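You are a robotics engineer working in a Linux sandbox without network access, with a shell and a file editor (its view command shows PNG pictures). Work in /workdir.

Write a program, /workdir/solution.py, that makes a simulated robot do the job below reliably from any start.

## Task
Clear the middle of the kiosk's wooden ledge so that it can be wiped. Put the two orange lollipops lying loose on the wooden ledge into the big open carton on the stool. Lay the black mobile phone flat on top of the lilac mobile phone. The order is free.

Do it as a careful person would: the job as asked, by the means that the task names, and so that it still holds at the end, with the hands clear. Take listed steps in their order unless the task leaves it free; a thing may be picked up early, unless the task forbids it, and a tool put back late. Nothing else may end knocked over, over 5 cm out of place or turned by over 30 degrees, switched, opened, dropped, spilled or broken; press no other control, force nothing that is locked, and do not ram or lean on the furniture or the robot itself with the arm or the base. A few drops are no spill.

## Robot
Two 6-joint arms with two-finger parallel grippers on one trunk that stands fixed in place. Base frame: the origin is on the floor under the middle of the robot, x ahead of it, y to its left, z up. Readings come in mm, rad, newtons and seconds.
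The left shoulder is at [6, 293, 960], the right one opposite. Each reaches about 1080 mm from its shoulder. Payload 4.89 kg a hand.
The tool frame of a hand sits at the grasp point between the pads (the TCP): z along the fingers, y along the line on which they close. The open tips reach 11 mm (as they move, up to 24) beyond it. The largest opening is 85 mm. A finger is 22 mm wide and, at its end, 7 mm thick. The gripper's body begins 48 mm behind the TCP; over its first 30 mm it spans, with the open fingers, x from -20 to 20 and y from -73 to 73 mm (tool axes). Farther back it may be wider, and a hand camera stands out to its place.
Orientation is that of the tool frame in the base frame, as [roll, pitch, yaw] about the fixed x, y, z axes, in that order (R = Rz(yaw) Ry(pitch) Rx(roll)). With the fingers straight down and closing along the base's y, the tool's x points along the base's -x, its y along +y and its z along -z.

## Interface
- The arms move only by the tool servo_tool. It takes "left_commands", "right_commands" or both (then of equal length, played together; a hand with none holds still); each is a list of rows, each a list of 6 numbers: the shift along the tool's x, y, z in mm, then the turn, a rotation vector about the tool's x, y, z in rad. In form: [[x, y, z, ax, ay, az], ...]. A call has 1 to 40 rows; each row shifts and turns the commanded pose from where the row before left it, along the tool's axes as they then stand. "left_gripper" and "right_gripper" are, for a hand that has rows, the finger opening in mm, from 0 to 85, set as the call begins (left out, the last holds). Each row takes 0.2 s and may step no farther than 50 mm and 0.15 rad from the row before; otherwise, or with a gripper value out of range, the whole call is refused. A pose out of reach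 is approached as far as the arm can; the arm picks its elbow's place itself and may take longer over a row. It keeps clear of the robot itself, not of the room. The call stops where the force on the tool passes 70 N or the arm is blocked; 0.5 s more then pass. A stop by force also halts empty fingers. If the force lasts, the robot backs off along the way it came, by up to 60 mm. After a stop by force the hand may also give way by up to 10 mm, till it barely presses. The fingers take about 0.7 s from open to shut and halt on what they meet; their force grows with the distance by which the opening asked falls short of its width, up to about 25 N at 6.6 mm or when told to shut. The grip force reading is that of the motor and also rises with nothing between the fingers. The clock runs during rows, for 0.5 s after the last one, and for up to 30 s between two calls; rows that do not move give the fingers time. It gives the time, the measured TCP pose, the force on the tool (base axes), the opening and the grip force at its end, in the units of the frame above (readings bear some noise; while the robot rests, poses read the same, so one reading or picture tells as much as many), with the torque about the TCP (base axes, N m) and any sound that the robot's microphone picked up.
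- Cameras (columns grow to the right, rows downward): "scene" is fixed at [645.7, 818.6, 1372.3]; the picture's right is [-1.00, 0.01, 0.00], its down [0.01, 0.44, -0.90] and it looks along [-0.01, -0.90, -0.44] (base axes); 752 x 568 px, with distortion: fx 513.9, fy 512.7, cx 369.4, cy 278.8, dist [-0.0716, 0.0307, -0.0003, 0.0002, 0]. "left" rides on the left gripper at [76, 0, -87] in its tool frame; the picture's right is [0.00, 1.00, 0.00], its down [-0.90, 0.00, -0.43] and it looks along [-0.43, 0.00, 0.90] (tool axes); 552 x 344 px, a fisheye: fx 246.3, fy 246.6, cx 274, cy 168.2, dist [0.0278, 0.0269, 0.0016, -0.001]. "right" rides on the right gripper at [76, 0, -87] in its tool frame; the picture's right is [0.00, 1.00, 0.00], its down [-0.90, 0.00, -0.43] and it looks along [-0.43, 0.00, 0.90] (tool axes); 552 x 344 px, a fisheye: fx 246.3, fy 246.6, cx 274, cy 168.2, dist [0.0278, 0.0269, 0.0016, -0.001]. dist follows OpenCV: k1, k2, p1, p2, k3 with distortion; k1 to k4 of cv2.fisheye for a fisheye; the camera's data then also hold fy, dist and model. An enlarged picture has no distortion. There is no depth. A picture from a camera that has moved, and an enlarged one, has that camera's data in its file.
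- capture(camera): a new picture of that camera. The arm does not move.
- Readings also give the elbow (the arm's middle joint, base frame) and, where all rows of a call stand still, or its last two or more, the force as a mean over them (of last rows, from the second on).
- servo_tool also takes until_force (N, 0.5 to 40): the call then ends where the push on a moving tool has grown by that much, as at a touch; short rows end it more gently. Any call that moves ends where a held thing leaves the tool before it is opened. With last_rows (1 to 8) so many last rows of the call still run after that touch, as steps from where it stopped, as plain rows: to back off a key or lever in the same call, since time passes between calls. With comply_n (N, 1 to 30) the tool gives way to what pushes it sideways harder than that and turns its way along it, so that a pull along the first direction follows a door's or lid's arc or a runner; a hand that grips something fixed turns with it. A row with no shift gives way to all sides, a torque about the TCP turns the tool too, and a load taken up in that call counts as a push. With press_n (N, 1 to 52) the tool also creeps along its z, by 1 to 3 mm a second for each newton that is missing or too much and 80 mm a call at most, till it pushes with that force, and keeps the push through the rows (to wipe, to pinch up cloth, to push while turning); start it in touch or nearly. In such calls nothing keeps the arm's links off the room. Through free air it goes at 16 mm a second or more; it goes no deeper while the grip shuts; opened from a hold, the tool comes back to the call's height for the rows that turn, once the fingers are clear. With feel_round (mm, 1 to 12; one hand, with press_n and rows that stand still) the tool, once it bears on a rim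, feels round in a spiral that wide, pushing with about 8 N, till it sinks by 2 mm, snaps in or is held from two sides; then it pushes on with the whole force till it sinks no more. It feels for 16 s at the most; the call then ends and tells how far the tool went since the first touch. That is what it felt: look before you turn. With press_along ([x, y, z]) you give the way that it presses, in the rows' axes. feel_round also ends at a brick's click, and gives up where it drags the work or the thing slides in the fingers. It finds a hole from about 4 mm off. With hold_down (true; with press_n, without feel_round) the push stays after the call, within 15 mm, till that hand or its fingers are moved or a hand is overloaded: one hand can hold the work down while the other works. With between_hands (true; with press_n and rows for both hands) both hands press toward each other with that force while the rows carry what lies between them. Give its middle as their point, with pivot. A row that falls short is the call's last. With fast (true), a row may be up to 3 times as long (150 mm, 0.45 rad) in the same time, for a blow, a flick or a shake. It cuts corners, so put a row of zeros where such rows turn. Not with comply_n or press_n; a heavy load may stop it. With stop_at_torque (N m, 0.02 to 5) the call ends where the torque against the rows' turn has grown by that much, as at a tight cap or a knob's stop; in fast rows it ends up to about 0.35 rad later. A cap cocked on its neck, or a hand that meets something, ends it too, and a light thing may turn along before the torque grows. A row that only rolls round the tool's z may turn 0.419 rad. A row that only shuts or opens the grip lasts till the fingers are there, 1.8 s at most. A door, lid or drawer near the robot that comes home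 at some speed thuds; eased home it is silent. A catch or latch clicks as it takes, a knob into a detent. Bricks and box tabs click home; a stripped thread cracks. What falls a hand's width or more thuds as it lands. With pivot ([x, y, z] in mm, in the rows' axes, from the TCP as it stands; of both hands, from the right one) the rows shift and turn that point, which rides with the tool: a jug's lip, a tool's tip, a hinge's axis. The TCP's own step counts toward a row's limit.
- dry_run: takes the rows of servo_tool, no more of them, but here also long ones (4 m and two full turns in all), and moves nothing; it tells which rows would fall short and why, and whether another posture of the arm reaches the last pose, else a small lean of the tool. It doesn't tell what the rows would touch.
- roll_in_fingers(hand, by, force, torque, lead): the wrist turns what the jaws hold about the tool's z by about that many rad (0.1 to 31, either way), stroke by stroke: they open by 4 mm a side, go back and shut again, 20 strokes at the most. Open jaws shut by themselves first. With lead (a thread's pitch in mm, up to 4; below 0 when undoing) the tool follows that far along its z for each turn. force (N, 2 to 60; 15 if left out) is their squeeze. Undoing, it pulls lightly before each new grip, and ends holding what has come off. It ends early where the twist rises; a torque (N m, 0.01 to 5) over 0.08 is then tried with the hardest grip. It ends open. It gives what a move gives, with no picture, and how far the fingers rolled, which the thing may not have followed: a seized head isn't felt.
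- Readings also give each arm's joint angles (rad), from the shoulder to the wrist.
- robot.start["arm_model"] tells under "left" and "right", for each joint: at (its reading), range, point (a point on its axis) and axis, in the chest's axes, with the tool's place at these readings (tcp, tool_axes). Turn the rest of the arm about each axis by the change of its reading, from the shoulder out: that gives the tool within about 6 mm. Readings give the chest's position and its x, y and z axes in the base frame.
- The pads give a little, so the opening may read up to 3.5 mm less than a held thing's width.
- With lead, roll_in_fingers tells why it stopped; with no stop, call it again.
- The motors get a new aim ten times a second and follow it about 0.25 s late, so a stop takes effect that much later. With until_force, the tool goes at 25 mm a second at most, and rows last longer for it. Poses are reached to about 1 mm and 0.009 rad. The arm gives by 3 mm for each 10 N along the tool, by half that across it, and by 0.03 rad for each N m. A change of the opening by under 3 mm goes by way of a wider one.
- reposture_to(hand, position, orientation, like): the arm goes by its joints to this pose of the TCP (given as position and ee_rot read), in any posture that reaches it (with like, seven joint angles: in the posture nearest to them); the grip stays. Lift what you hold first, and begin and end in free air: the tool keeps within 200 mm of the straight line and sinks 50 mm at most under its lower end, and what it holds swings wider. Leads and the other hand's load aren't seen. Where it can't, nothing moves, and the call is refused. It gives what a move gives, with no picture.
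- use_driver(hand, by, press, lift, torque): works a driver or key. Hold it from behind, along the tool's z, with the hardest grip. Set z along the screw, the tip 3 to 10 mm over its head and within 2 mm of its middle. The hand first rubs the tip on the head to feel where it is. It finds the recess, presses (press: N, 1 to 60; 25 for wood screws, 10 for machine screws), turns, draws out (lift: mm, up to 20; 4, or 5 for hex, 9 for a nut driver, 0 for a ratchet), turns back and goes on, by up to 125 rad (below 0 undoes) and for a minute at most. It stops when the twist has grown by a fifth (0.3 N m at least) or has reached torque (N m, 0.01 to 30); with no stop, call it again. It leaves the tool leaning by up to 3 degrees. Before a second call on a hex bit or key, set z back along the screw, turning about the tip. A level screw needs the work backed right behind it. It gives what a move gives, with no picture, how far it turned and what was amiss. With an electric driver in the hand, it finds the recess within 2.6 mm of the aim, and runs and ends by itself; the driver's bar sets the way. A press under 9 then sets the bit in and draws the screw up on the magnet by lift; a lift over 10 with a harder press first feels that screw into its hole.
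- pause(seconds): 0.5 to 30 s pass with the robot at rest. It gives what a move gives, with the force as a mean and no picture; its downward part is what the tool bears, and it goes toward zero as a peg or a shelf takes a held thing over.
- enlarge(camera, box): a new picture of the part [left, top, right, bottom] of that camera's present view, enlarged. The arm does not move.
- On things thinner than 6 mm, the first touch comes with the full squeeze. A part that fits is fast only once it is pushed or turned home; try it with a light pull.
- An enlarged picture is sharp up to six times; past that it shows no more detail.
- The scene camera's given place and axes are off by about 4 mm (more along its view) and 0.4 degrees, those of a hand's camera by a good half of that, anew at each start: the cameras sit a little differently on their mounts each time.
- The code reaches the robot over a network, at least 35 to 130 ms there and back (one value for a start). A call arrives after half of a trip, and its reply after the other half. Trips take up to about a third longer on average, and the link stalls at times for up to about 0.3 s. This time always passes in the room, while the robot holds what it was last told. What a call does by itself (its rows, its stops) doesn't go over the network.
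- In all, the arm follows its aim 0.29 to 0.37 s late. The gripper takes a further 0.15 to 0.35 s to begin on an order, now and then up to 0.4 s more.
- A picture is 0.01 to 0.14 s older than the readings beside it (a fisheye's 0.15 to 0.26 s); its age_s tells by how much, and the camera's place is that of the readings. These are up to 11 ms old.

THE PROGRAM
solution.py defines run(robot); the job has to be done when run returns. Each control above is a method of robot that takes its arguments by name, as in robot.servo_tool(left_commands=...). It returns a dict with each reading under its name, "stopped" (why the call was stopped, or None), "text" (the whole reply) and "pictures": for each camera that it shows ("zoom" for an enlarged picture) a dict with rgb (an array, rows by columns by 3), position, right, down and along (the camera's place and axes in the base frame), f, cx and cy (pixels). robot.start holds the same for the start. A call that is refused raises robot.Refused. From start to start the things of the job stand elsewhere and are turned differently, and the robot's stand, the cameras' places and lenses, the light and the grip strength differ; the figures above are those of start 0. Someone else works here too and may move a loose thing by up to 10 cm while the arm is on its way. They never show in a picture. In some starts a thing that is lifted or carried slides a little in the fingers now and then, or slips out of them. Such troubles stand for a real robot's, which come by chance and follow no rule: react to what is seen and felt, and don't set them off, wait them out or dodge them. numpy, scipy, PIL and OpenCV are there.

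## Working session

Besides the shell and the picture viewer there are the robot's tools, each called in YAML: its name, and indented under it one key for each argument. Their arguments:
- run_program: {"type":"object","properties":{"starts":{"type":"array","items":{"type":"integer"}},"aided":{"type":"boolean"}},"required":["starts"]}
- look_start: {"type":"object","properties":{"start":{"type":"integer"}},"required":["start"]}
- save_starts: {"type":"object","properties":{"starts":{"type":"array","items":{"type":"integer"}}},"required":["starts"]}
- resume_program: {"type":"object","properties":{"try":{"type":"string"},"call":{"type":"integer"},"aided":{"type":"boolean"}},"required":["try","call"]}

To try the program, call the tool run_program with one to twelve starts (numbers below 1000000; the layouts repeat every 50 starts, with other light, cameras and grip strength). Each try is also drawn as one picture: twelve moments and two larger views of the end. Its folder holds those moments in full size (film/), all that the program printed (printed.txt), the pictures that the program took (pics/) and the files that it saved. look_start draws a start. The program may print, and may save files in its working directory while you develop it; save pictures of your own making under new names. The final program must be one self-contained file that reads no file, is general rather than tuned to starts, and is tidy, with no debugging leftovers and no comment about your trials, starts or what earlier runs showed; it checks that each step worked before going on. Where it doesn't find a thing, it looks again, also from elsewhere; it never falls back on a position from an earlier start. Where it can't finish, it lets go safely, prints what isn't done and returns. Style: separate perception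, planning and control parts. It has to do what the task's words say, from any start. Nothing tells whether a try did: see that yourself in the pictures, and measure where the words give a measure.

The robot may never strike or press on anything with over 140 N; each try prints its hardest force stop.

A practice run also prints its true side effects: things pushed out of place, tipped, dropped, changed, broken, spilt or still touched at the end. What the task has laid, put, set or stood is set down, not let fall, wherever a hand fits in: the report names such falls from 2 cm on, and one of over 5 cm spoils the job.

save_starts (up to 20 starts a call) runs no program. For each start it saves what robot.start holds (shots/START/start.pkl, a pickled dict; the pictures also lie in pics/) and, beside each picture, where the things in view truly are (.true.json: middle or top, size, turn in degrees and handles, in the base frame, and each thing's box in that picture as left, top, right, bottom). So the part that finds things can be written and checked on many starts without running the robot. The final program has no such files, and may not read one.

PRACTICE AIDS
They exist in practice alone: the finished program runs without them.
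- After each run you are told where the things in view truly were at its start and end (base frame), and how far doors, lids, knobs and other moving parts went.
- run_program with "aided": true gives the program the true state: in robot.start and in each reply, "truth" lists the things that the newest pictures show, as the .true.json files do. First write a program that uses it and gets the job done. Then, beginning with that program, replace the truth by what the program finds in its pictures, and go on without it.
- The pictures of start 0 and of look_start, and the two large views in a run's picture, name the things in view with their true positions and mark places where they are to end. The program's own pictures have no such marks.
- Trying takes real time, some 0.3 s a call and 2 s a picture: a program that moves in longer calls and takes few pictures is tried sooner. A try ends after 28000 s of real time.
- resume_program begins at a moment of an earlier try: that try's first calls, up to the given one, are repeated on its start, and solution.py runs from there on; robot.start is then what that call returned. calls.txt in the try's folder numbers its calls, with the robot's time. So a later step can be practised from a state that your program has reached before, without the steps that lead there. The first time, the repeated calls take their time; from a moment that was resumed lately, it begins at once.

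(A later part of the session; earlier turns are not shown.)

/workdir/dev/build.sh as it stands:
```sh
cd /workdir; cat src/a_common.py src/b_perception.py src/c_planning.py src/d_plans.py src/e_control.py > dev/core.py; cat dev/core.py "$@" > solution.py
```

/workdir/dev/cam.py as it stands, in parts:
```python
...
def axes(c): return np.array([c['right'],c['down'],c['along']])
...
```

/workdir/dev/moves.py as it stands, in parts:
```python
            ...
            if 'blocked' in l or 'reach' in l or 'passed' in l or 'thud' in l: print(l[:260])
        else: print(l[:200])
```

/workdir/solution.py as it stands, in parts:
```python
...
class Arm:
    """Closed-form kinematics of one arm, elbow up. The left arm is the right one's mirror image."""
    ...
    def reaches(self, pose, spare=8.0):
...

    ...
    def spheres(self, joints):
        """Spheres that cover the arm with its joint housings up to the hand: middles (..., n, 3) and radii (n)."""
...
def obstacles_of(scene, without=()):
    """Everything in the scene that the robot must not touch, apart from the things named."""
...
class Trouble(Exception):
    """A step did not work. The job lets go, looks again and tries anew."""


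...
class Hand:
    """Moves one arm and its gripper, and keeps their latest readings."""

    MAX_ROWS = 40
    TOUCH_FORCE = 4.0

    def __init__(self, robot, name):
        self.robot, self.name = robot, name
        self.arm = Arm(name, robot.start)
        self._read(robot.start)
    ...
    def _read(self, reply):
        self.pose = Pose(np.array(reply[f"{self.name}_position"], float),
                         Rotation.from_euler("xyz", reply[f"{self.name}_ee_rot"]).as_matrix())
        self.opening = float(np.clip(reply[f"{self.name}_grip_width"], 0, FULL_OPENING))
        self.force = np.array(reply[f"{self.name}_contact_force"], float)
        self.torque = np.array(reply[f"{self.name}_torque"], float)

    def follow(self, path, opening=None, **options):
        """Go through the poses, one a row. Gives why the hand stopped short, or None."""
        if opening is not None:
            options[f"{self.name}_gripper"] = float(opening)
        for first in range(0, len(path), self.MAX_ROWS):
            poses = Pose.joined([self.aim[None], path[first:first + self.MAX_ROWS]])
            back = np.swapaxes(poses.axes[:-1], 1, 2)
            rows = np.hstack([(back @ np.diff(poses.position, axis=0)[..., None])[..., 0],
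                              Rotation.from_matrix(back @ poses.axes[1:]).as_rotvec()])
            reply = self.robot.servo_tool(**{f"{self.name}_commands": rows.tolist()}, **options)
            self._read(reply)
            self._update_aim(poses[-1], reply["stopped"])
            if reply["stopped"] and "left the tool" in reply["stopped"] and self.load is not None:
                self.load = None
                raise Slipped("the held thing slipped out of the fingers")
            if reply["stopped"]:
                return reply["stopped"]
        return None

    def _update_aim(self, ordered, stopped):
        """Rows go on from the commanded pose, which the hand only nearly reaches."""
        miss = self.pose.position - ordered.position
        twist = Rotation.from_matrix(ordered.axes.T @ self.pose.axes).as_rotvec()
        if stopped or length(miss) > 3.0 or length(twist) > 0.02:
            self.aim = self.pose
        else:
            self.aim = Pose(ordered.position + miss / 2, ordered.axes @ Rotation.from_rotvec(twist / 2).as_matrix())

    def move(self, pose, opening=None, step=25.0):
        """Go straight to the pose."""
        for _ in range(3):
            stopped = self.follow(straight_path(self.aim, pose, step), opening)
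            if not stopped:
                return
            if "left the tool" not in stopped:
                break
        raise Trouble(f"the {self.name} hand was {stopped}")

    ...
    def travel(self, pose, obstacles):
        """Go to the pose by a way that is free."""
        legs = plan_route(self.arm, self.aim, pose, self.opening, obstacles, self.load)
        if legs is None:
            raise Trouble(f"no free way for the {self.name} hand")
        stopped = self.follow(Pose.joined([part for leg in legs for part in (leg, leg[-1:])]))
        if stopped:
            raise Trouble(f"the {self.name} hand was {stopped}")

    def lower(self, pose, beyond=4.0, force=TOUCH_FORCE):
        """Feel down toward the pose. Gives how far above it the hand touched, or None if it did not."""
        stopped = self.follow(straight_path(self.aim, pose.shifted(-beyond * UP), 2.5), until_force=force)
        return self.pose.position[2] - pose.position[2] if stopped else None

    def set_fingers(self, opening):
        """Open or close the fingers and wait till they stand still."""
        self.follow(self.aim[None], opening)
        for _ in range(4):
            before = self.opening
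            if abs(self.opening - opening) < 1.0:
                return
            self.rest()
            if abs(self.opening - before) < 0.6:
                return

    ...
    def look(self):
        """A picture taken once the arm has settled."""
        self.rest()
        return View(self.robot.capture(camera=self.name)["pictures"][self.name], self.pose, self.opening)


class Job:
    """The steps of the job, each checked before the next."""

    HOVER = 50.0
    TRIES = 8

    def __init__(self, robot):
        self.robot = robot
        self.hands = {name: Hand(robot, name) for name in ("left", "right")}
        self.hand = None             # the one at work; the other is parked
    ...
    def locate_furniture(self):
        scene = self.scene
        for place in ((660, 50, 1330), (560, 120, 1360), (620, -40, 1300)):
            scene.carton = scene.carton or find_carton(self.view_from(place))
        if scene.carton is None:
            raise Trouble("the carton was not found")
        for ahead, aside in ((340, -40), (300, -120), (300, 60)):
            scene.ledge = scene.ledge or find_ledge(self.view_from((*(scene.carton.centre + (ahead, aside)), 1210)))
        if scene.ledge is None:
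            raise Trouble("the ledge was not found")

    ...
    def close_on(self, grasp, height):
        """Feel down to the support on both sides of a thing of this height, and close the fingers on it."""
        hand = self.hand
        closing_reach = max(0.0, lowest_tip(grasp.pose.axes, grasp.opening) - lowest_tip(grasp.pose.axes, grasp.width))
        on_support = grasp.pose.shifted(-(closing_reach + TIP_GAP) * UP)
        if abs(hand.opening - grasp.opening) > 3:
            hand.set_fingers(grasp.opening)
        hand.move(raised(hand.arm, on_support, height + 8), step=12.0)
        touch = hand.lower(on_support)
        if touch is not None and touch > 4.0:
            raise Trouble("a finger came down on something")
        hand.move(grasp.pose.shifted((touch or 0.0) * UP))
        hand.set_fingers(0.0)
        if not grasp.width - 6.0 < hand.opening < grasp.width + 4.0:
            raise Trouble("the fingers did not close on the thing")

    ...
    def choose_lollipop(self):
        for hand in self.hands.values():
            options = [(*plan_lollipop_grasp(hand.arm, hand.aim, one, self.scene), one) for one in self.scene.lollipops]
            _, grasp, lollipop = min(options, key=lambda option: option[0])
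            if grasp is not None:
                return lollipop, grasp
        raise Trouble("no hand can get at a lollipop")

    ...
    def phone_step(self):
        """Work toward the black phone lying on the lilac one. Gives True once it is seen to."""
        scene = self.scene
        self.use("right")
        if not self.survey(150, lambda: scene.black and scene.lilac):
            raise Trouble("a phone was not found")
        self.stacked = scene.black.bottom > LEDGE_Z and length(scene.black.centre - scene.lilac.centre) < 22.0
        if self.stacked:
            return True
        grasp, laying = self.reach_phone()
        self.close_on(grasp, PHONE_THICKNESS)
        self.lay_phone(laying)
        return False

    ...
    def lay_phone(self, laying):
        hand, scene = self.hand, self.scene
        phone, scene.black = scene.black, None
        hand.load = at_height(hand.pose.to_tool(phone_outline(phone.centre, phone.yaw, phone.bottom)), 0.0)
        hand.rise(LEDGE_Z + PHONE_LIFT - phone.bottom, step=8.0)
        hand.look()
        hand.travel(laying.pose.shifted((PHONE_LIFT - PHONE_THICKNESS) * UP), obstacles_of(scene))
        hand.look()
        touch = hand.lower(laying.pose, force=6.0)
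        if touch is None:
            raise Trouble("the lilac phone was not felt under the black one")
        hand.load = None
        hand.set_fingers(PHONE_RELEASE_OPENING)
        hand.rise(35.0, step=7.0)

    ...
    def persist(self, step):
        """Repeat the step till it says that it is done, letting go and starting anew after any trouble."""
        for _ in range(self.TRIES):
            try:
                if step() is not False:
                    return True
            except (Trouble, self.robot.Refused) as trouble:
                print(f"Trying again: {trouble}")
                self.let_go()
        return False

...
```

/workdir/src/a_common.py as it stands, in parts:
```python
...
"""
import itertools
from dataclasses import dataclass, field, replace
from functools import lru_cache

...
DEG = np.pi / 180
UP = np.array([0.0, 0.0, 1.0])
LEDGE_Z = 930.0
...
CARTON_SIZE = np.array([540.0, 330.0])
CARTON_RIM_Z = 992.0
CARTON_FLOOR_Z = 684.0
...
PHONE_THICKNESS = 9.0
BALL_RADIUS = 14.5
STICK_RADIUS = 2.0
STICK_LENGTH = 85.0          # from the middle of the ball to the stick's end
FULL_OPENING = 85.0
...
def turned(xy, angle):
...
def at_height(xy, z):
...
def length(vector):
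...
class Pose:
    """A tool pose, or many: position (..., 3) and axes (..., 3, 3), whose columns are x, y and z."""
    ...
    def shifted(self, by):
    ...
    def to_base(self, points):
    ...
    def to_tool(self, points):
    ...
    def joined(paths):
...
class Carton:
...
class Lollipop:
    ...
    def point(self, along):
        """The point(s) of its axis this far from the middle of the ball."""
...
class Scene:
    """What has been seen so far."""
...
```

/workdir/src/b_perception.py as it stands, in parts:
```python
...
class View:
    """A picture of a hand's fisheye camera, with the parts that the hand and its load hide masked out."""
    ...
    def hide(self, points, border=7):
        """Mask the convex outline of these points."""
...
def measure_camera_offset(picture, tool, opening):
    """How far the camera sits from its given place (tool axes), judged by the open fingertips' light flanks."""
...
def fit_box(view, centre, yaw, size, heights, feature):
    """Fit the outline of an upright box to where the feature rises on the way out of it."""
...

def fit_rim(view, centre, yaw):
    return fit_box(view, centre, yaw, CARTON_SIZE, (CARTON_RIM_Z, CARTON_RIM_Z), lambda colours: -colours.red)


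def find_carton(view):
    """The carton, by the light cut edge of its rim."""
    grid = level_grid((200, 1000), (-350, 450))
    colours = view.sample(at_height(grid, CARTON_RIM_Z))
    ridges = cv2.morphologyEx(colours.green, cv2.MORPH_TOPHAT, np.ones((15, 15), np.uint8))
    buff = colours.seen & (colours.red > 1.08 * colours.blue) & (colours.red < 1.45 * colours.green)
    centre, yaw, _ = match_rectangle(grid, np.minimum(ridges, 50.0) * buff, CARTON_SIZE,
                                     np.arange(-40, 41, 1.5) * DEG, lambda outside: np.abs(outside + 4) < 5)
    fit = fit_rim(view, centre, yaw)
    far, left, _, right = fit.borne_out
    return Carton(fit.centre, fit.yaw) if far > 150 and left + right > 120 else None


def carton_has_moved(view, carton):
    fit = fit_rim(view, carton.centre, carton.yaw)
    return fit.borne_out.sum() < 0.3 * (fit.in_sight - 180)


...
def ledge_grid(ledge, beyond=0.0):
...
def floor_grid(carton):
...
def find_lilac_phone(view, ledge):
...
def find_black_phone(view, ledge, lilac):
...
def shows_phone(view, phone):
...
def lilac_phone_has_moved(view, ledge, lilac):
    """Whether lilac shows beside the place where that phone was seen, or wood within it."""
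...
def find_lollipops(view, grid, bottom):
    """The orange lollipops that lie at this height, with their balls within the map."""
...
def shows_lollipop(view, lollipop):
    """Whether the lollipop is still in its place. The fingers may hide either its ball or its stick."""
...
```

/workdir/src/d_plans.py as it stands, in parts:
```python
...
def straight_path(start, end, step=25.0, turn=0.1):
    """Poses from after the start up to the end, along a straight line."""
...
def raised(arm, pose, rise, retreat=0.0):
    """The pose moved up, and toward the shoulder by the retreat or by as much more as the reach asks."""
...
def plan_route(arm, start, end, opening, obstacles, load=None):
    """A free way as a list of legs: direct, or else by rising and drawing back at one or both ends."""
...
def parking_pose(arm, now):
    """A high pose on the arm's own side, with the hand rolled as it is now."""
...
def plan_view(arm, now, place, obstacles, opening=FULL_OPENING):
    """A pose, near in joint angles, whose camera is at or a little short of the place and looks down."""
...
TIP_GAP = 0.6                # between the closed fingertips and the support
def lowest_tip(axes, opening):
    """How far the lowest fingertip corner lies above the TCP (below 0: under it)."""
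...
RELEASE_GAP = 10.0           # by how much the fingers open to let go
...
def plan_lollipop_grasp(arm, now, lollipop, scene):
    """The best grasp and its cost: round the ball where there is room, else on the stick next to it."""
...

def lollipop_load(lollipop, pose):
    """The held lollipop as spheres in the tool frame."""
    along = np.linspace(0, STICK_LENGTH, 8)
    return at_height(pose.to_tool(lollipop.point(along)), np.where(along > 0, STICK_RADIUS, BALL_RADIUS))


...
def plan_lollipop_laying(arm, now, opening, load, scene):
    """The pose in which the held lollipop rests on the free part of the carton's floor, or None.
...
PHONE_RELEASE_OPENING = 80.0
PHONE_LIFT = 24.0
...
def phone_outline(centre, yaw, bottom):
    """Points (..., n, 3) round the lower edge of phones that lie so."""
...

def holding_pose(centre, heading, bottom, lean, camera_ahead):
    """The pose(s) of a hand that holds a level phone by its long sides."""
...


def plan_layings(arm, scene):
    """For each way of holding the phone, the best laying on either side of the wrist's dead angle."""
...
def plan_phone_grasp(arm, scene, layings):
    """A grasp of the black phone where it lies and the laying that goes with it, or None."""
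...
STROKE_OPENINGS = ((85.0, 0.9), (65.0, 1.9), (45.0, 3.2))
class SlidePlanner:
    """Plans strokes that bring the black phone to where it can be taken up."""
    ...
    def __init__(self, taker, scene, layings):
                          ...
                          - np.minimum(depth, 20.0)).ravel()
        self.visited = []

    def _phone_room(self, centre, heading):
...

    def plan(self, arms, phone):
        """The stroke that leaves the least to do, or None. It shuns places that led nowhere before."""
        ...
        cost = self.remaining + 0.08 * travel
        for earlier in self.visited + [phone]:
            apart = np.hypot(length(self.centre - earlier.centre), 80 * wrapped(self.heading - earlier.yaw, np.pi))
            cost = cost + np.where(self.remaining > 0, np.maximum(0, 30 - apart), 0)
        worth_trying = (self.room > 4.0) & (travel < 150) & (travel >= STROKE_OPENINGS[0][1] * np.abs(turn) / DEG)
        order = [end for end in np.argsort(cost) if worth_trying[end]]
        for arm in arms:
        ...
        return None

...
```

View /workdir/dev/a.jpg

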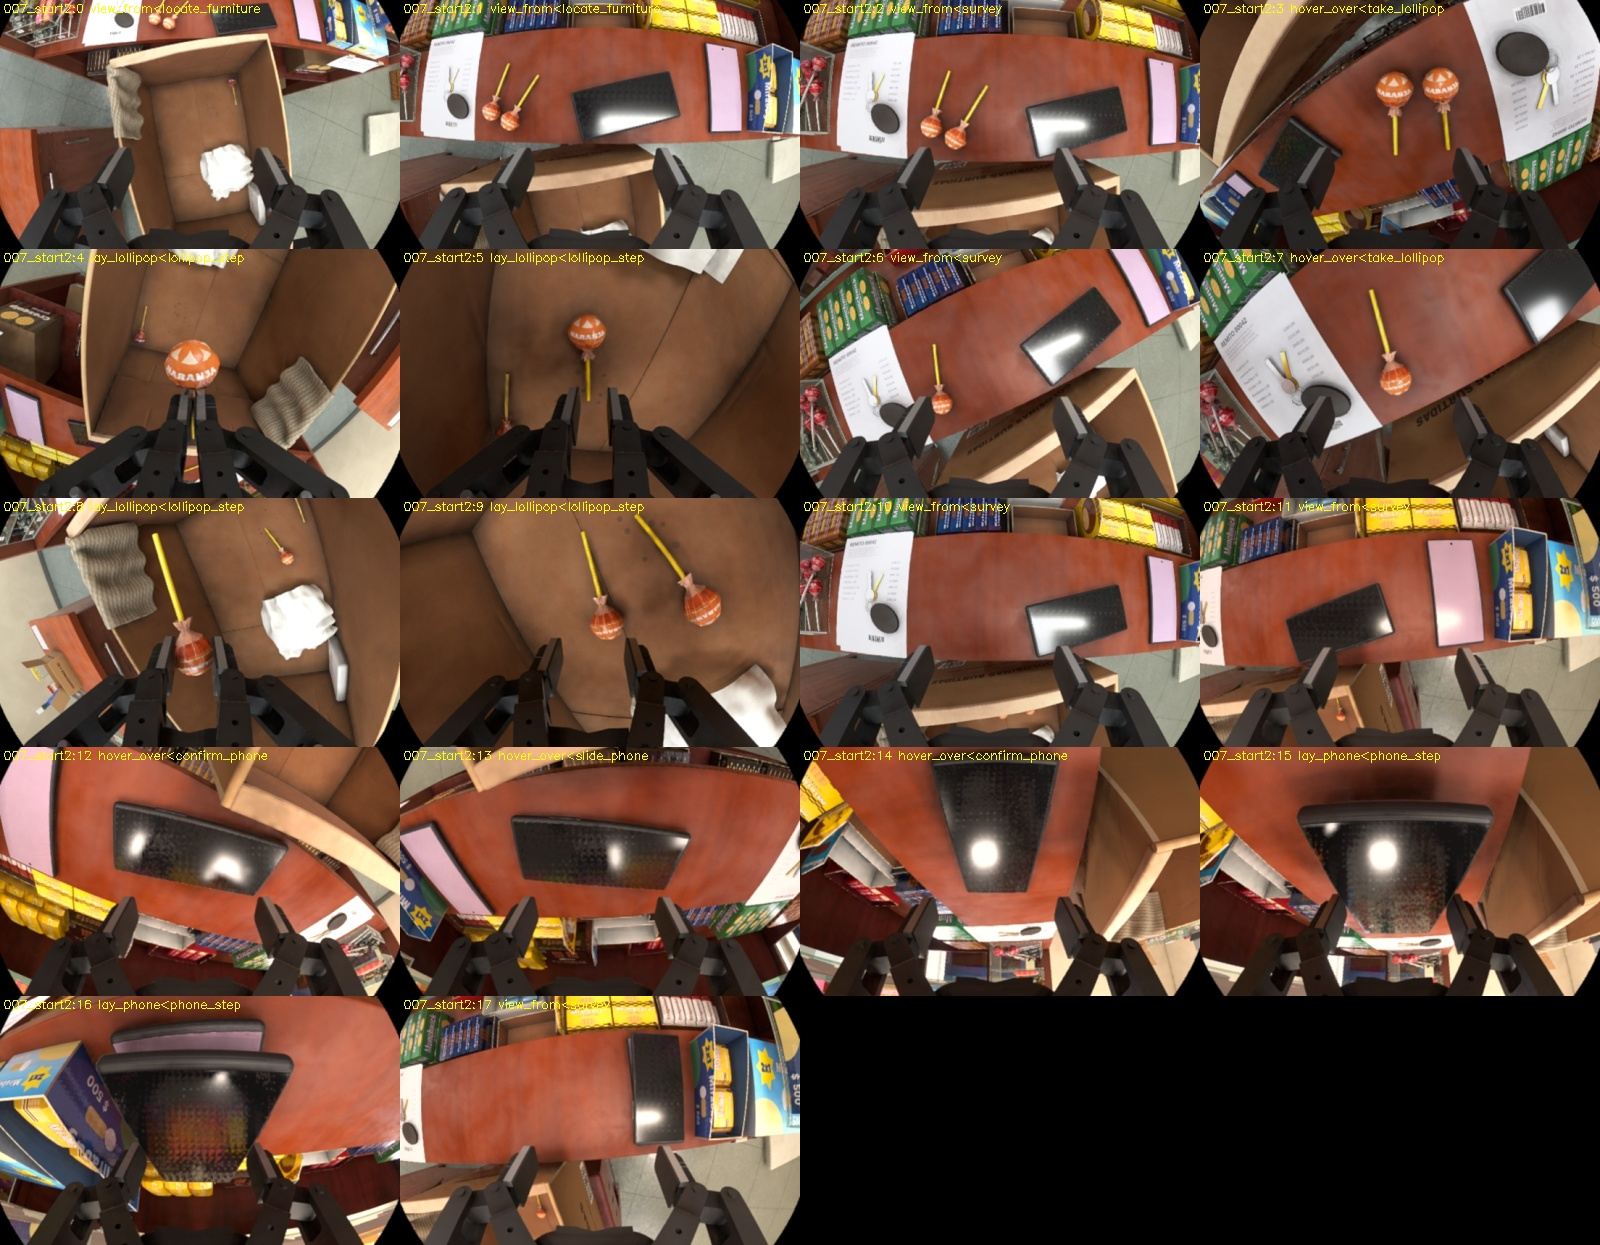

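```bash
cd /workdir && cp src/e_control.py dev/e_control_old.py && cat > src/e_control.py <<'EOF'
# ======================================================================================
# Control
# ======================================================================================

class Trouble(Exception):
    """A step did not work. The job lets go, looks again and tries anew."""


@dataclass
class Held:
    """A thing in the fingers: its outline as spheres in the tool frame, its width, and where it was taken."""
    spheres: np.ndarray
    width: float
    taken_at: Pose


class Hand:
    """Moves one arm and its gripper, and keeps their latest readings."""

    MAX_ROWS = 40
    TOUCH_FORCE = 4.0

    def __init__(self, robot, name):
        self.robot, self.name = robot, name
        self.arm = Arm(name, robot.start)
        self.held = None
        self._read(robot.start)
        self.aim = self.pose
        self.camera_offset = measure_camera_offset(robot.start["pictures"][name], self.pose, self.opening)

    def _read(self, reply):
        self.pose = Pose(np.array(reply[f"{self.name}_position"], float),
                         Rotation.from_euler("xyz", reply[f"{self.name}_ee_rot"]).as_matrix())
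        self.opening = float(np.clip(reply[f"{self.name}_grip_width"], 0, FULL_OPENING))

    def _check_grip(self):
        if self.held and self.opening < 0.6 * self.held.width:
            self.held = None
            raise Trouble("the held thing slipped out of the fingers")

    def follow(self, path, opening=None, **options):
        """Go through the poses, one a row. Gives why the hand stopped short, or None."""
        if opening is not None:
            options[f"{self.name}_gripper"] = float(opening)
        for first in range(0, len(path), self.MAX_ROWS):
            poses = Pose.joined([self.aim[None], path[first:first + self.MAX_ROWS]])
            back = np.swapaxes(poses.axes[:-1], 1, 2)
            rows = np.hstack([(back @ np.diff(poses.position, axis=0)[..., None])[..., 0],
                              Rotation.from_matrix(back @ poses.axes[1:]).as_rotvec()])
            reply = self.robot.servo_tool(**{f"{self.name}_commands": rows.tolist()}, **options)
            self._read(reply)
            self._update_aim(poses[-1], reply["stopped"])
            if reply["stopped"] and self.held:
                self.rest()
            self._check_grip()
            if reply["stopped"]:
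                return reply["stopped"]
        return None

    def _update_aim(self, ordered, stopped):
        """Rows go on from the commanded pose, which the hand only nearly reaches."""
        miss = self.pose.position - ordered.position
        twist = Rotation.from_matrix(ordered.axes.T @ self.pose.axes).as_rotvec()
        if stopped or length(miss) > 3.0 or length(twist) > 0.02:
            self.aim = self.pose
        else:
            self.aim = Pose(ordered.position + miss / 2, ordered.axes @ Rotation.from_rotvec(twist / 2).as_matrix())

    def _go(self, plan_path):
        """Follow a path to its end. A stop that only tells that something has left the fingers is no obstacle."""
        for _ in range(3):
            stopped = self.follow(plan_path())
            if not stopped:
                return
            if "left the tool" not in stopped:
                break
        raise Trouble(f"the {self.name} hand was {stopped}")

    def move(self, pose, step=25.0):
        """Go straight to the pose."""
        self._go(lambda: straight_path(self.aim, pose, step))

    def rise(self, height, step=25.0):
        self.move(raised(self.arm, self.aim, height), step)

    def travel(self, pose, obstacles):
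        """Go to the pose by a way that is free."""
        def free_path():
            legs = plan_route(self.arm, self.aim, pose, self.opening, obstacles, self.held and self.held.spheres)
            if legs is None:
                raise Trouble(f"no free way for the {self.name} hand")
            return Pose.joined([part for leg in legs for part in (leg, leg[-1:])])

        self._go(free_path)

    def lower(self, pose, beyond=4.0, force=TOUCH_FORCE):
        """Feel down toward the pose. Gives how far above it the hand touched, or None if it did not."""
        stopped = self.follow(straight_path(self.aim, pose.shifted(-beyond * UP), 2.5), until_force=force)
        return self.pose.position[2] - pose.position[2] if stopped else None

    def set_fingers(self, opening):
        """Open or close the fingers and wait till they stand still."""
        if abs(self.opening - opening) < 2.0:
            return
        self.follow(self.aim[None], opening)
        for _ in range(4):
            before = self.opening
            if abs(self.opening - opening) < 1.0:
                return
            self.rest()
            if abs(self.opening - before) < 0.6:
                return

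    def release(self, opening):
        self.held = None
        self.set_fingers(min(opening, FULL_OPENING))

    def rest(self):
        self._read(self.robot.pause(seconds=0.5))
        self._check_grip()

    def look(self):
        """A picture taken once the arm has settled."""
        self.rest()
        picture = self.robot.capture(camera=self.name)["pictures"][self.name]
        view = View(picture, self.pose, self.opening, self.camera_offset)
        if self.held:
            view.hide(self.pose.to_base(sphere_outline(self.held.spheres)))
        return view


class Job:
    """The steps of the job, each checked before the next."""

    HOVER = 50.0
    MOST_STEPS = 14
    MOST_TROUBLES = 5

    def __init__(self, robot):
        self.troubles = (Trouble, robot.Refused)
        self.hands = {name: Hand(robot, name) for name in ("left", "right")}
        self.hand = None             # the one at work; the other is parked
        self.scene = Scene()
        self.slid_from = []          # where the black phone lay before each stroke

    # ---- Getting about and looking ---------------------------------------------------

    def use(self, name):
        """Work with this hand, with the other one out of its way."""
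        if self.hand is not self.hands[name]:
            self.hand = next(hand for hand in self.hands.values() if hand.name != name)
            self.park()
            self.hand = self.hands[name]

    def park(self):
        self.hand.travel(parking_pose(self.hand.arm, self.hand.aim), obstacles_of(self.scene))
        return True

    def views_from(self, places):
        """Look down from one place after the other, as far as the camera can get there."""
        hand = self.hand
        for place in places:
            obstacles = obstacles_of(self.scene)
            pose = plan_view(hand.arm, hand.aim, np.array(place, float), obstacles)
            if pose is not None:
                hand.travel(pose, obstacles)
                if not hand.held:
                    hand.set_fingers(FULL_OPENING)
                yield hand.look()

    def locate_furniture(self):
        scene = self.scene
        self.use("left")
        places = (660, 50, 1330), (560, 120, 1360), (620, -40, 1300)
        scene.carton = next(filter(None, map(find_carton, self.views_from(places))), None)
        if scene.carton is None:
            raise Trouble("the carton was not found")
        places = at_height(scene.carton.centre + [(340, -40), (300, -120), (300, 60)], LEDGE_Z + 280)
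        scene.ledge = next(filter(None, map(find_ledge, self.views_from(places))), None)
        if scene.ledge is None:
            raise Trouble("the ledge was not found")
        return True

    def survey_carton(self, enough):
        """Look into the carton, and from other places for as long as something is missing."""
        scene = self.scene
        spots = scene.carton.centre + turned([(130, 0), (60, 50), (150, -40), (-60, 0)], scene.carton.yaw)
        for view in self.views_from(at_height(spots, CARTON_RIM_Z + np.array([260, 190, 190, 190]))):
            scene.carton = refit_carton(view, scene.carton) or find_carton(view) or scene.carton
            scene.in_carton = find_lollipops(view, floor_grid(scene.carton), CARTON_FLOOR_Z)
            if enough():
                return True
        return False

    def survey_ledge(self, middle, enough):
        """Look at the ledge this far from its right end, and from other places for as long as something is missing."""
        scene, ledge = self.scene, self.scene.ledge
        offsets = np.array([(60, 0, 260), (70, 110, 220), (70, -70, 220), (0, 40, 310)])
        for view in self.views_from(offsets + (ledge.front, ledge.right + middle, LEDGE_Z)):
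            scene.lollipops = find_lollipops(view, ledge_grid(ledge), LEDGE_Z)
            scene.lilac = find_lilac_phone(view, ledge) or scene.lilac
            scene.black = find_black_phone(view, ledge, scene.lilac)
            if enough():
                return True
        return False

    # ---- Taking hold and letting go --------------------------------------------------

    def come_down(self, pose, opening, clear_above, in_place):
        """Feel down to the pose, making sure before and after that the thing is still in place.

        Gives how far above the pose the fingers touched.
        """
        hand = self.hand
        hand.travel(raised(hand.arm, pose, self.HOVER), obstacles_of(self.scene))
        hand.set_fingers(opening)
        if in_place(hand.look()):
            hand.move(raised(hand.arm, pose, clear_above + 8), step=12.0)
            touch = hand.lower(pose) or 0.0
            if touch > 4.0:
                raise Trouble("a finger came down on something")
            if in_place(hand.look()):
                return touch
        raise Trouble("the thing is no longer where it was seen")

    def take(self, grasp, height, outline, in_place):
        """Close the fingers on a thing of this height, with their tips just off the ledge."""
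        hand = self.hand
        closing_reach = max(0.0, lowest_tip(grasp.pose.axes, grasp.opening) - lowest_tip(grasp.pose.axes, grasp.width))
        touch = self.come_down(grasp.pose.shifted(-(closing_reach + TIP_GAP) * UP), grasp.opening, height, in_place)
        hand.move(grasp.pose.shifted(touch * UP))
        hand.set_fingers(0.0)
        if not max(grasp.width - 6.0, grasp.width / 2) < hand.opening < grasp.width + 4.0:
            hand.set_fingers(grasp.opening)
            raise Trouble("the fingers did not close on the thing")
        hand.held = Held(at_height(hand.pose.to_tool(outline[:, :3]), outline[:, 3]), hand.opening, hand.aim)

    def let_go(self):
        """Put back whatever is held, and lift the fingers clear."""
        hand = self.hand
        if hand.pose.position[2] < LEDGE_Z:
            hand.rise(CARTON_RIM_Z + 70 - hand.pose.position[2])
        if hand.held:
            hand.travel(raised(hand.arm, hand.held.taken_at, PHONE_LIFT), obstacles_of(self.scene))
            hand.lower(hand.held.taken_at)
            hand.release(hand.opening + RELEASE_GAP)
        if hand.pose.position[2] < LEDGE_Z + 60:
            hand.rise(30.0, step=10.0)

    # ---- Lollipops -------------------------------------------------------------------

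    def lollipop_step(self):
        """Put one more lollipop into the carton. Gives True once both are seen to lie there."""
        def all_seen():
            return len(scene.lollipops) + len(scene.in_carton) >= LOLLIPOP_COUNT

        scene = self.scene
        self.use("left")
        self.survey_carton(lambda: True)
        if not (self.survey_ledge(370, all_seen) or scene.lollipops or self.survey_carton(all_seen)):
            raise Trouble("a lollipop is neither on the ledge nor in the carton")
        if not scene.lollipops:
            return True
        self.take_lollipop()
        self.lay_lollipop()
        return False

    def take_lollipop(self):
        scene = self.scene
        for hand in self.hands.values():
            options = [(*plan_lollipop_grasp(hand.arm, hand.aim, one, scene), one) for one in scene.lollipops]
            _, grasp, lollipop = min(options, key=lambda option: option[0])
            if grasp is not None:
                self.use(hand.name)
                self.take(grasp, 2 * BALL_RADIUS, lollipop_spheres(lollipop),
                          lambda view: shows_lollipop(view, lollipop))
                scene.lollipops = [other for other in scene.lollipops if other is not lollipop]
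                return
        raise Trouble("no hand can get at a lollipop")

    def lay_lollipop(self):
        hand, scene = self.hand, self.scene
        for _ in range(3):
            laying = plan_lollipop_laying(hand.arm, hand.aim, hand.opening, hand.held.spheres, scene)
            if laying is None:
                break
            above = laying.shifted((CARTON_RIM_Z - CARTON_FLOOR_Z + 40) * UP)
            hand.travel(above, obstacles_of(scene))
            if not carton_has_moved(hand.look(), scene.carton):
                hand.move(laying.shifted(35 * UP), step=32.0)
                touch = hand.lower(laying, beyond=15.0)
                if touch is not None and touch < 12.0:
                    hand.release(hand.opening + RELEASE_GAP)
                    hand.rise(30.0, step=10.0)
                    hand.move(above, step=32.0)
                    return
                hand.move(above, step=32.0)
            self.survey_carton(lambda: True)
        raise Trouble("the hand did not get down to the carton's floor")

    # ---- The phone -------------------------------------------------------------------

    def phone_step(self):
        """Slide or carry the black phone once. Gives True once it is seen to lie on the lilac one."""
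        scene = self.scene
        self.use("right")
        if not self.survey_ledge(150, lambda: scene.black and scene.lilac):
            raise Trouble("a phone was not found")
        if lies_on(scene.black, scene.lilac):
            return True
        plan = plan_phone_step(self.hands["right"].arm, self.hands["left"].arm, scene, self.slid_from)
        if plan is None:
            raise Trouble("the black phone cannot be brought onto the lilac one")
        if isinstance(plan, Stroke):
            self.slide_phone(plan)
        else:
            self.carry_phone(*plan)
        return False

    def slide_phone(self, stroke):
        self.use(stroke.arm.name)
        hand, phone = self.hand, self.scene.black
        touch = self.come_down(stroke.path[0], stroke.opening, 0.0, lambda view: shows_phone(view, phone))
        self.slid_from.append(phone)
        hand.follow(stroke.path[[0, 0, 0, *range(len(stroke.path)), -1]].shifted(touch * UP),
                    press_n=14.0, press_along=(-UP @ hand.aim.axes).tolist())
        hand.aim = hand.pose
        self.scene.black = None
        hand.rise(15.0, step=5.0)

    def carry_phone(self, grasp, laying):
        hand, scene, phone = self.hand, self.scene, self.scene.black
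        self.take(grasp, PHONE_THICKNESS, phone_spheres(phone), lambda view: shows_phone(view, phone))
        scene.black = None
        hand.look()
        hand.rise(LEDGE_Z + PHONE_LIFT - phone.bottom, step=8.0)
        hand.travel(laying.pose.shifted((PHONE_LIFT - PHONE_THICKNESS) * UP), obstacles_of(scene))
        if lilac_phone_has_moved(hand.look(), scene.ledge, scene.lilac):
            raise Trouble("the lilac phone is no longer where it was seen")
        touch = hand.lower(laying.pose, force=6.0)
        hand.look()
        if touch is None:
            raise Trouble("the lilac phone was not felt under the black one")
        hand.release(PHONE_RELEASE_OPENING)
        hand.rise(35.0, step=7.0)

    # ---- The whole -------------------------------------------------------------------

    def persist(self, step):
        """Repeat the step till it says that it is done, letting go and starting anew after any trouble."""
        troubles = 0
        for _ in range(self.MOST_STEPS):
            try:
                if step():
                    return True
            except self.troubles as trouble:
                print(f"Setback: {trouble}")
                with suppress(*self.troubles):
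                    self.let_go()
                troubles += 1
                if troubles == self.MOST_TROUBLES:
                    break
        return False

    def do(self):
        """Do the job, and give the list of what is not done."""
        undone = {"both orange lollipops are to lie in the carton": self.lollipop_step,
                  "the black phone is to lie on the lilac phone": self.phone_step}
        if self.persist(self.locate_furniture):
            for _ in range(2):       # one part may have been in the way of the other
                undone = {part: step for part, step in undone.items() if not self.persist(step)}
        self.persist(self.park)
        return list(undone)


def run(robot):
    undone = Job(robot).do()
    print("Not done: " + "; ".join(undone) if undone else "Done: the middle of the ledge is clear.")
EOF
python - <<'EOF'
import re
def sub(f,a,b,n=1):
    s=open(f).read(); assert s.count(a)>=1,(f,a); open(f,'w').write(s.replace(a,b))
sub('src/a_common.py','import itertools\n','import itertools\nfrom contextlib import suppress\n')
sub('src/a_common.py','BALL_RADIUS = 14.5\n','LOLLIPOP_COUNT = 2\nBALL_RADIUS = 14.5\n')
s=open('src/a_common.py').read().rstrip('\n')+'''


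def sphere_outline(spheres):
    """Six points on each of the spheres, which are given one (x, y, z, radius) a row."""
    return (spheres[:, None, :3] + spheres[:, None, 3:] * np.concatenate([np.eye(3), -np.eye(3)])).reshape(-1, 3)


'''
open('src/a_common.py','w').write(s)
sub('src/b_perception.py','''def fit_rim(view, centre, yaw):
    return fit_box(view, centre, yaw, CARTON_SIZE, (CARTON_RIM_Z, CARTON_RIM_Z), lambda colours: -colours.red)
''','''def fit_rim(view, carton):
    return fit_box(view, carton.centre, carton.yaw, CARTON_SIZE, (CARTON_RIM_Z,) * 2, lambda colours: -colours.red)


def refit_carton(view, carton):
    """The exact place of a carton that stands within about a centimetre of this one, or None."""
    fit = fit_rim(view, carton)
    far, left, _, right = fit.borne_out
    return Carton(fit.centre, fit.yaw) if far > 150 and left + right > 120 else None
''')
sub('src/b_perception.py','''    fit = fit_rim(view, centre, yaw)
    far, left, _, right = fit.borne_out
    return Carton(fit.centre, fit.yaw) if far > 150 and left + right > 120 else None
''','''    return refit_carton(view, Carton(centre, yaw))
''')
sub('src/b_perception.py','fit = fit_rim(view, carton.centre, carton.yaw)\n    return fit.borne','fit = fit_rim(view, carton)\n    return fit.borne')
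sub('src/d_plans.py','''def lollipop_load(lollipop, pose):
    """The held lollipop as spheres in the tool frame."""
    along = np.linspace(0, STICK_LENGTH, 8)
    return at_height(pose.to_tool(lollipop.point(along)), np.where(along > 0, STICK_RADIUS, BALL_RADIUS))
''','''def lollipop_spheres(lollipop):
    """The ball and beads along the stick, one (x, y, z, radius) a row."""
    along = np.linspace(0, STICK_LENGTH, 8)
    return at_height(lollipop.point(along), np.where(along > 0, STICK_RADIUS, BALL_RADIUS))
''')
sub('src/d_plans.py','''def holding_pose(centre''','''def phone_spheres(phone):
    """Points round the lower and the upper edge, one (x, y, z, 0) a row."""
    return at_height(np.concatenate([phone_outline(phone.centre, phone.yaw, z) for z in (phone.bottom, phone.top)]), 0)


def lies_on(upper, lower):
    return upper.bottom > lower.bottom and length(upper.centre - lower.centre) < 20.0


def holding_pose(centre''')
sub('src/d_plans.py','''        self.visited = []
''','')
sub('src/d_plans.py','def plan(self, arms, phone):','def plan(self, arms, phone, visited):')
sub('src/d_plans.py','for earlier in self.visited + [phone]:','for earlier in visited + [phone]:')
sub('src/d_plans.py','cost = cost + np.where(self.remaining > 0, np.maximum(0, 30 - apart), 0)','cost = cost + np.maximum(0, np.where(self.remaining > 0, 30, 10) - apart)')
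sub('src/d_plans.py','''        worth_trying = (self.room > 4.0) & (travel < 150) & (travel >= STROKE_OPENINGS[0][1] * np.abs(turn) / DEG)
''','''        least_travel = np.maximum(8.0, STROKE_OPENINGS[0][1] * np.abs(turn) / DEG)
        worth_trying = (self.room > 4.0) & (travel >= least_travel) & (travel < 150)
''')
s=open('src/d_plans.py').read().rstrip('\n')+'''


def plan_phone_step(taker, other, scene, visited):
    """A grasp with its laying, or else a stroke that leads toward one, or None.

    The phones are laid the less in line, the more strokes it has taken or if there is no other way.
    """
    layings = plan_layings(taker, scene)
    least = min((laying.cost for laying in layings), default=0.0)
    for allowance in (7.0 + 5.0 * max(0, len(visited) - 2), 100.0):
        good = [laying for laying in layings if laying.cost <= least + allowance]
        plan = (plan_phone_grasp(taker, scene, good)
                or SlidePlanner(taker, scene, good).plan([taker, other], scene.black, visited))
        if plan:
            return plan
    return None


'''
open('src/d_plans.py','w').write(s)
EOF
cat > dev/harness.py <<'EOF'


# ======================= practice harness (not part of the final program) ==============
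import pickle as _pk, time as _tm, sys as _sys
_print=print; _TR=[]
def print(*a):
    t=' '.join(map(str,a)); _TR.append(t)
    if not t.startswith((' ','cpu')): _print(t)
_LOG=[]; _ST={'truth':[], 'known':{}}
class _Rec:
    def __init__(s,r): s._r=r; s.start=r.start; s.Refused=r.Refused
    def __getattr__(s,n):
        f=getattr(s._r,n)
        def g(**k):
            r=f(**k); _ST['n']=_ST.get('n',0)+1
            if n=='capture': _ST['truth']=r.get('truth') or []
            elif n=='servo_tool':
                h='left' if 'left_commands' in k else 'right'; _ST['h']=h
                print('  #%d t%.1f %s rows%d'%(_ST['n'],r['clock'],h,len(k[h+'_commands'])),{a:b for a,b in k.items() if 'commands' not in a and a!='press_along'},r[h+'_position'],'w',r[h+'_grip_width'],'gf',r[h+'_gripper_force'],'F',r[h+'_contact_force'],(r['stopped'] or '')[11:70],[(a,r[a]) for a in r if 'reach' in a or 'sound' in a or 'heard' in a])
            elif n=='pause':
                x=[(a,r[a]) for a in r if 'sound' in a or 'heard' in a]
                if x: print('  #%d pause'%_ST['n'],x)
            return r
        return g
_look=Hand.look
def _look2(self):
    v=_look(self); v.truth=_ST['truth']; f=_sys._getframe(1); tag=f.f_code.co_name+'<'+f.f_back.f_code.co_name+'<'+f.f_back.f_back.f_code.co_name
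    _LOG.append(dict(picture=dict(v.picture),position=self.pose.position,axes=self.pose.axes,opening=self.opening,truth=v.truth,tag=tag,load=self.held and self.held.spheres,call=_ST['n'],hand=self.name,camera_offset=self.camera_offset,found=[]))
    print(' LOOK',len(_LOG)-1,tag,[(t['name'][:3],*t.get('centre',t.get('top')),t.get('yaw'),t.get('tilt')) for t in v.truth if t['name']=='mobile phone' or (t['name']=='lollipop' and t['centre'][1]<380)])
    return v
Hand.look=_look2
def _plain(x):
    if isinstance(x,(list,tuple)): return [_plain(a) for a in x]
    if isinstance(x,(Phone,Lollipop,Carton,Ledge)): return (type(x).__name__,dict(vars(x)))
    return x if isinstance(x,(bool,float,int,np.bool_,np.floating,type(None))) or (isinstance(x,np.ndarray) and x.size<400) else None
def _short(x):
    if isinstance(x,(list,tuple)): return '['+' '.join(map(_short,x))+']'
    if isinstance(x,(Phone,Lollipop,Carton)):
        d=list(vars(x).values()); return '(%.0f,%.0f,%.1f'%(*d[0],d[1]/DEG)+''.join(',%.0f'%a for a in d[2:])+')'
    return str(np.round(x,2) if isinstance(x,(np.ndarray,float)) else x)[:80]
def _wrap(n):
    f=globals()[n]
    def g(*a):
        _ST['d']=_ST.get('d',0)+1
        try: r=f(*a)
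        finally: _ST['d']-=1
        if _ST['d']==0:
            print('   ',n,_short(r)); _LOG[-1]['found'].append((n,_plain(a[1:]),_plain(r)))
        return r
    globals()[n]=g
for _n in list(globals()):
    if _n.startswith(('find_','shows_','refit_','track_')) or _n.endswith('has_moved'): _wrap(_n)
_run=run
def run(robot):
    try: _run(_Rec(robot))
    finally: _pk.dump(_LOG,open('log.pkl','wb')); print('cpu',_tm.process_time()); open('trace.txt','w').write('\n'.join(_TR).replace('.0,',',').replace('.0)',')'))
EOF
sed -i "s/        else: print(l\[:200\])/        elif not l.startswith('   '): print(l[:200])/" dev/moves.py
sh dev/build.sh dev/harness.py && python -c "exec(open('solution.py').read())" && df -h . | tail -1
```

```text
/dev/vda        252G  1.8G   80G   3% /
```

run_program:
  starts: [0,9]
  aided: true

```text
start 0: the program ran to its end; ended at 547 s after 314 calls; force stops 5, the hardest at 117 N; side effects: none; picture: runs/013_start0/film.png
truly, at the start (base frame, mm): lollipop middle [934.0, 141.0, 939.0], turned -15.0 degrees; big carton top [634.0, 36.0, 684.0], turned -80.0 degrees; lollipop middle [915.0, 98.0, 939.0], turned -30.0 degrees; mobile phone middle [949.0, -109.0, 934.0], turned 110.0 degrees; mobile phone middle [945.0, -245.0, 934.0], turned -90.0 degrees
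truly, at the end (base frame, mm): mobile phone middle [945.0, -245.0, 943.0], turned 88.0 degrees; mobile phone middle [945.0, -245.0, 934.0], turned -90.0 degrees; wrapped bonbon middle [896.0, -456.0, 1305.0], turned 90.0 degrees; lollipop middle [937.0, 413.0, 1251.0], turned 3.0 degrees; beige rag middle [678.0, 238.0, 921.0], its own corners [[598.0, 273.0, 803.0], [589.0, 186.0, 909.0], [748.0, 222.0, 881.0], [768.0, 269.0, 838.0]], 25% lying open; wrapped bonbon middle [896.0, -439.0, 1192.0], turned -95.0 degrees; lollipop middle [931.0, 421.0, 1238.0], turned -35.0 degrees; wrapped bonbon middle [903.0, -480.0, 1283.0], turned -54.0 degrees; wrapped bonbon middle [894.0, -519.0, 1279.0], turned -90.0 degrees; wrapped bonbon middle [898.0, -490.0, 1193.0], turned -87.0 degrees; wrapped bonbon middle [915.0, -445.0, 1283.0], turned 0.0 degrees; wrapped bonbon middle [900.0, -476.0, 1166.0], turned 101.0 degrees; wrapped bonbon middle [911.0, -429.0, 1166.0], turned 179.0 degrees; lollipop middle [929.0, 402.0, 1145.0], turned 16.0 degrees; lollipop middle [956.0, 414.0, 1224.0], turned 25.0 degrees; lollipop middle [935.0, 435.0, 1124.0], turned 22.0 degrees
truly, parts that move: brass door key turns from -35 (shut) to 100 (open) degrees: -0 at the start, -0 to -0 on the way, -0 at the end; steel door key turns from -35 (shut) to 100 (open) degrees: 0 at the start, 0 to 0 on the way, 0 at the end
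Setback: no hand can get at a lollipop
Setback: no hand can get at a lollipop
Setback: the left hand was stopped in row 9 (left hand): the force on the tool passed its limit at 114 N (the readings are from after the stop); the commanded pose is now the measured one
Setback: the left hand was stopped in row 9 (left hand): the force on the tool passed its limit at 78 N (the readings are from after the stop); the commanded pose is now the measured one
Setback: no hand can get at a lollipop
Setback: the lilac phone was not felt under the black one
Setback: the thing is no longer where it was seen
Setback: the left hand was stopped in row 9 (left hand): the force on the tool passed its limit at 117 N (the readings are from after the stop); the commanded pose is now the measured one
Setback: the left hand was stopped in row 9 (left hand): the force on the tool passed its limit at 101 N (the readings are from after the stop); the commanded pose is now the measured one
Setback: the left hand was stopped in row 9 (left hand): the force on the tool passed its limit at 103 N (the readings are from after the stop); the commanded pose is now the measured one
Done: the middle of the ledge is clear.

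start 9: the program ran to its end; ended at 177 s after 99 calls; force stops 0; side effects: none; picture: runs/013_start9/film.png
truly, at the start (base frame, mm): lollipop middle [984.0, 191.0, 939.0], turned -15.0 degrees; big carton top [684.0, 86.0, 684.0], turned -80.0 degrees; lollipop middle [965.0, 148.0, 939.0], turned -30.0 degrees; mobile phone middle [1022.0, 30.0, 934.0], turned 88.0 degrees; mobile phone middle [989.0, -127.0, 934.0], turned -139.0 degrees
truly, at the end (base frame, mm): mobile phone middle [1022.0, 30.0, 934.0], turned 88.0 degrees; mobile phone middle [989.0, -127.0, 934.0], turned -139.0 degrees; beige rag middle [752.0, 279.0, 923.0], its own corners [[676.0, 315.0, 807.0], [665.0, 233.0, 904.0], [824.0, 249.0, 879.0], [839.0, 300.0, 844.0]], 24% lying open
truly, parts that move: brass door key turns from -35 (shut) to 100 (open) degrees: -0 at the start, -0 to -0 on the way, -0 at the end; steel door key turns from -35 (shut) to 100 (open) degrees: 0 at the start, 0 to 0 on the way, 0 at the end
Setback: the black phone cannot be brought onto the lilac one
Setback: the black phone cannot be brought onto the lilac one
Setback: the black phone cannot be brought onto the lilac one
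Setback: the black phone cannot be brought onto the lilac one
Setback: the black phone cannot be brought onto the lilac one
Setback: the black phone cannot be brought onto the lilac one
Setback: the black phone cannot be brought onto the lilac one
Setback: the black phone cannot be brought onto the lilac one
Setback: the black phone cannot be brought onto the lilac one
Setback: the black phone cannot be brought onto the lilac one
Not done: the black phone is to lie on the lilac phone
```

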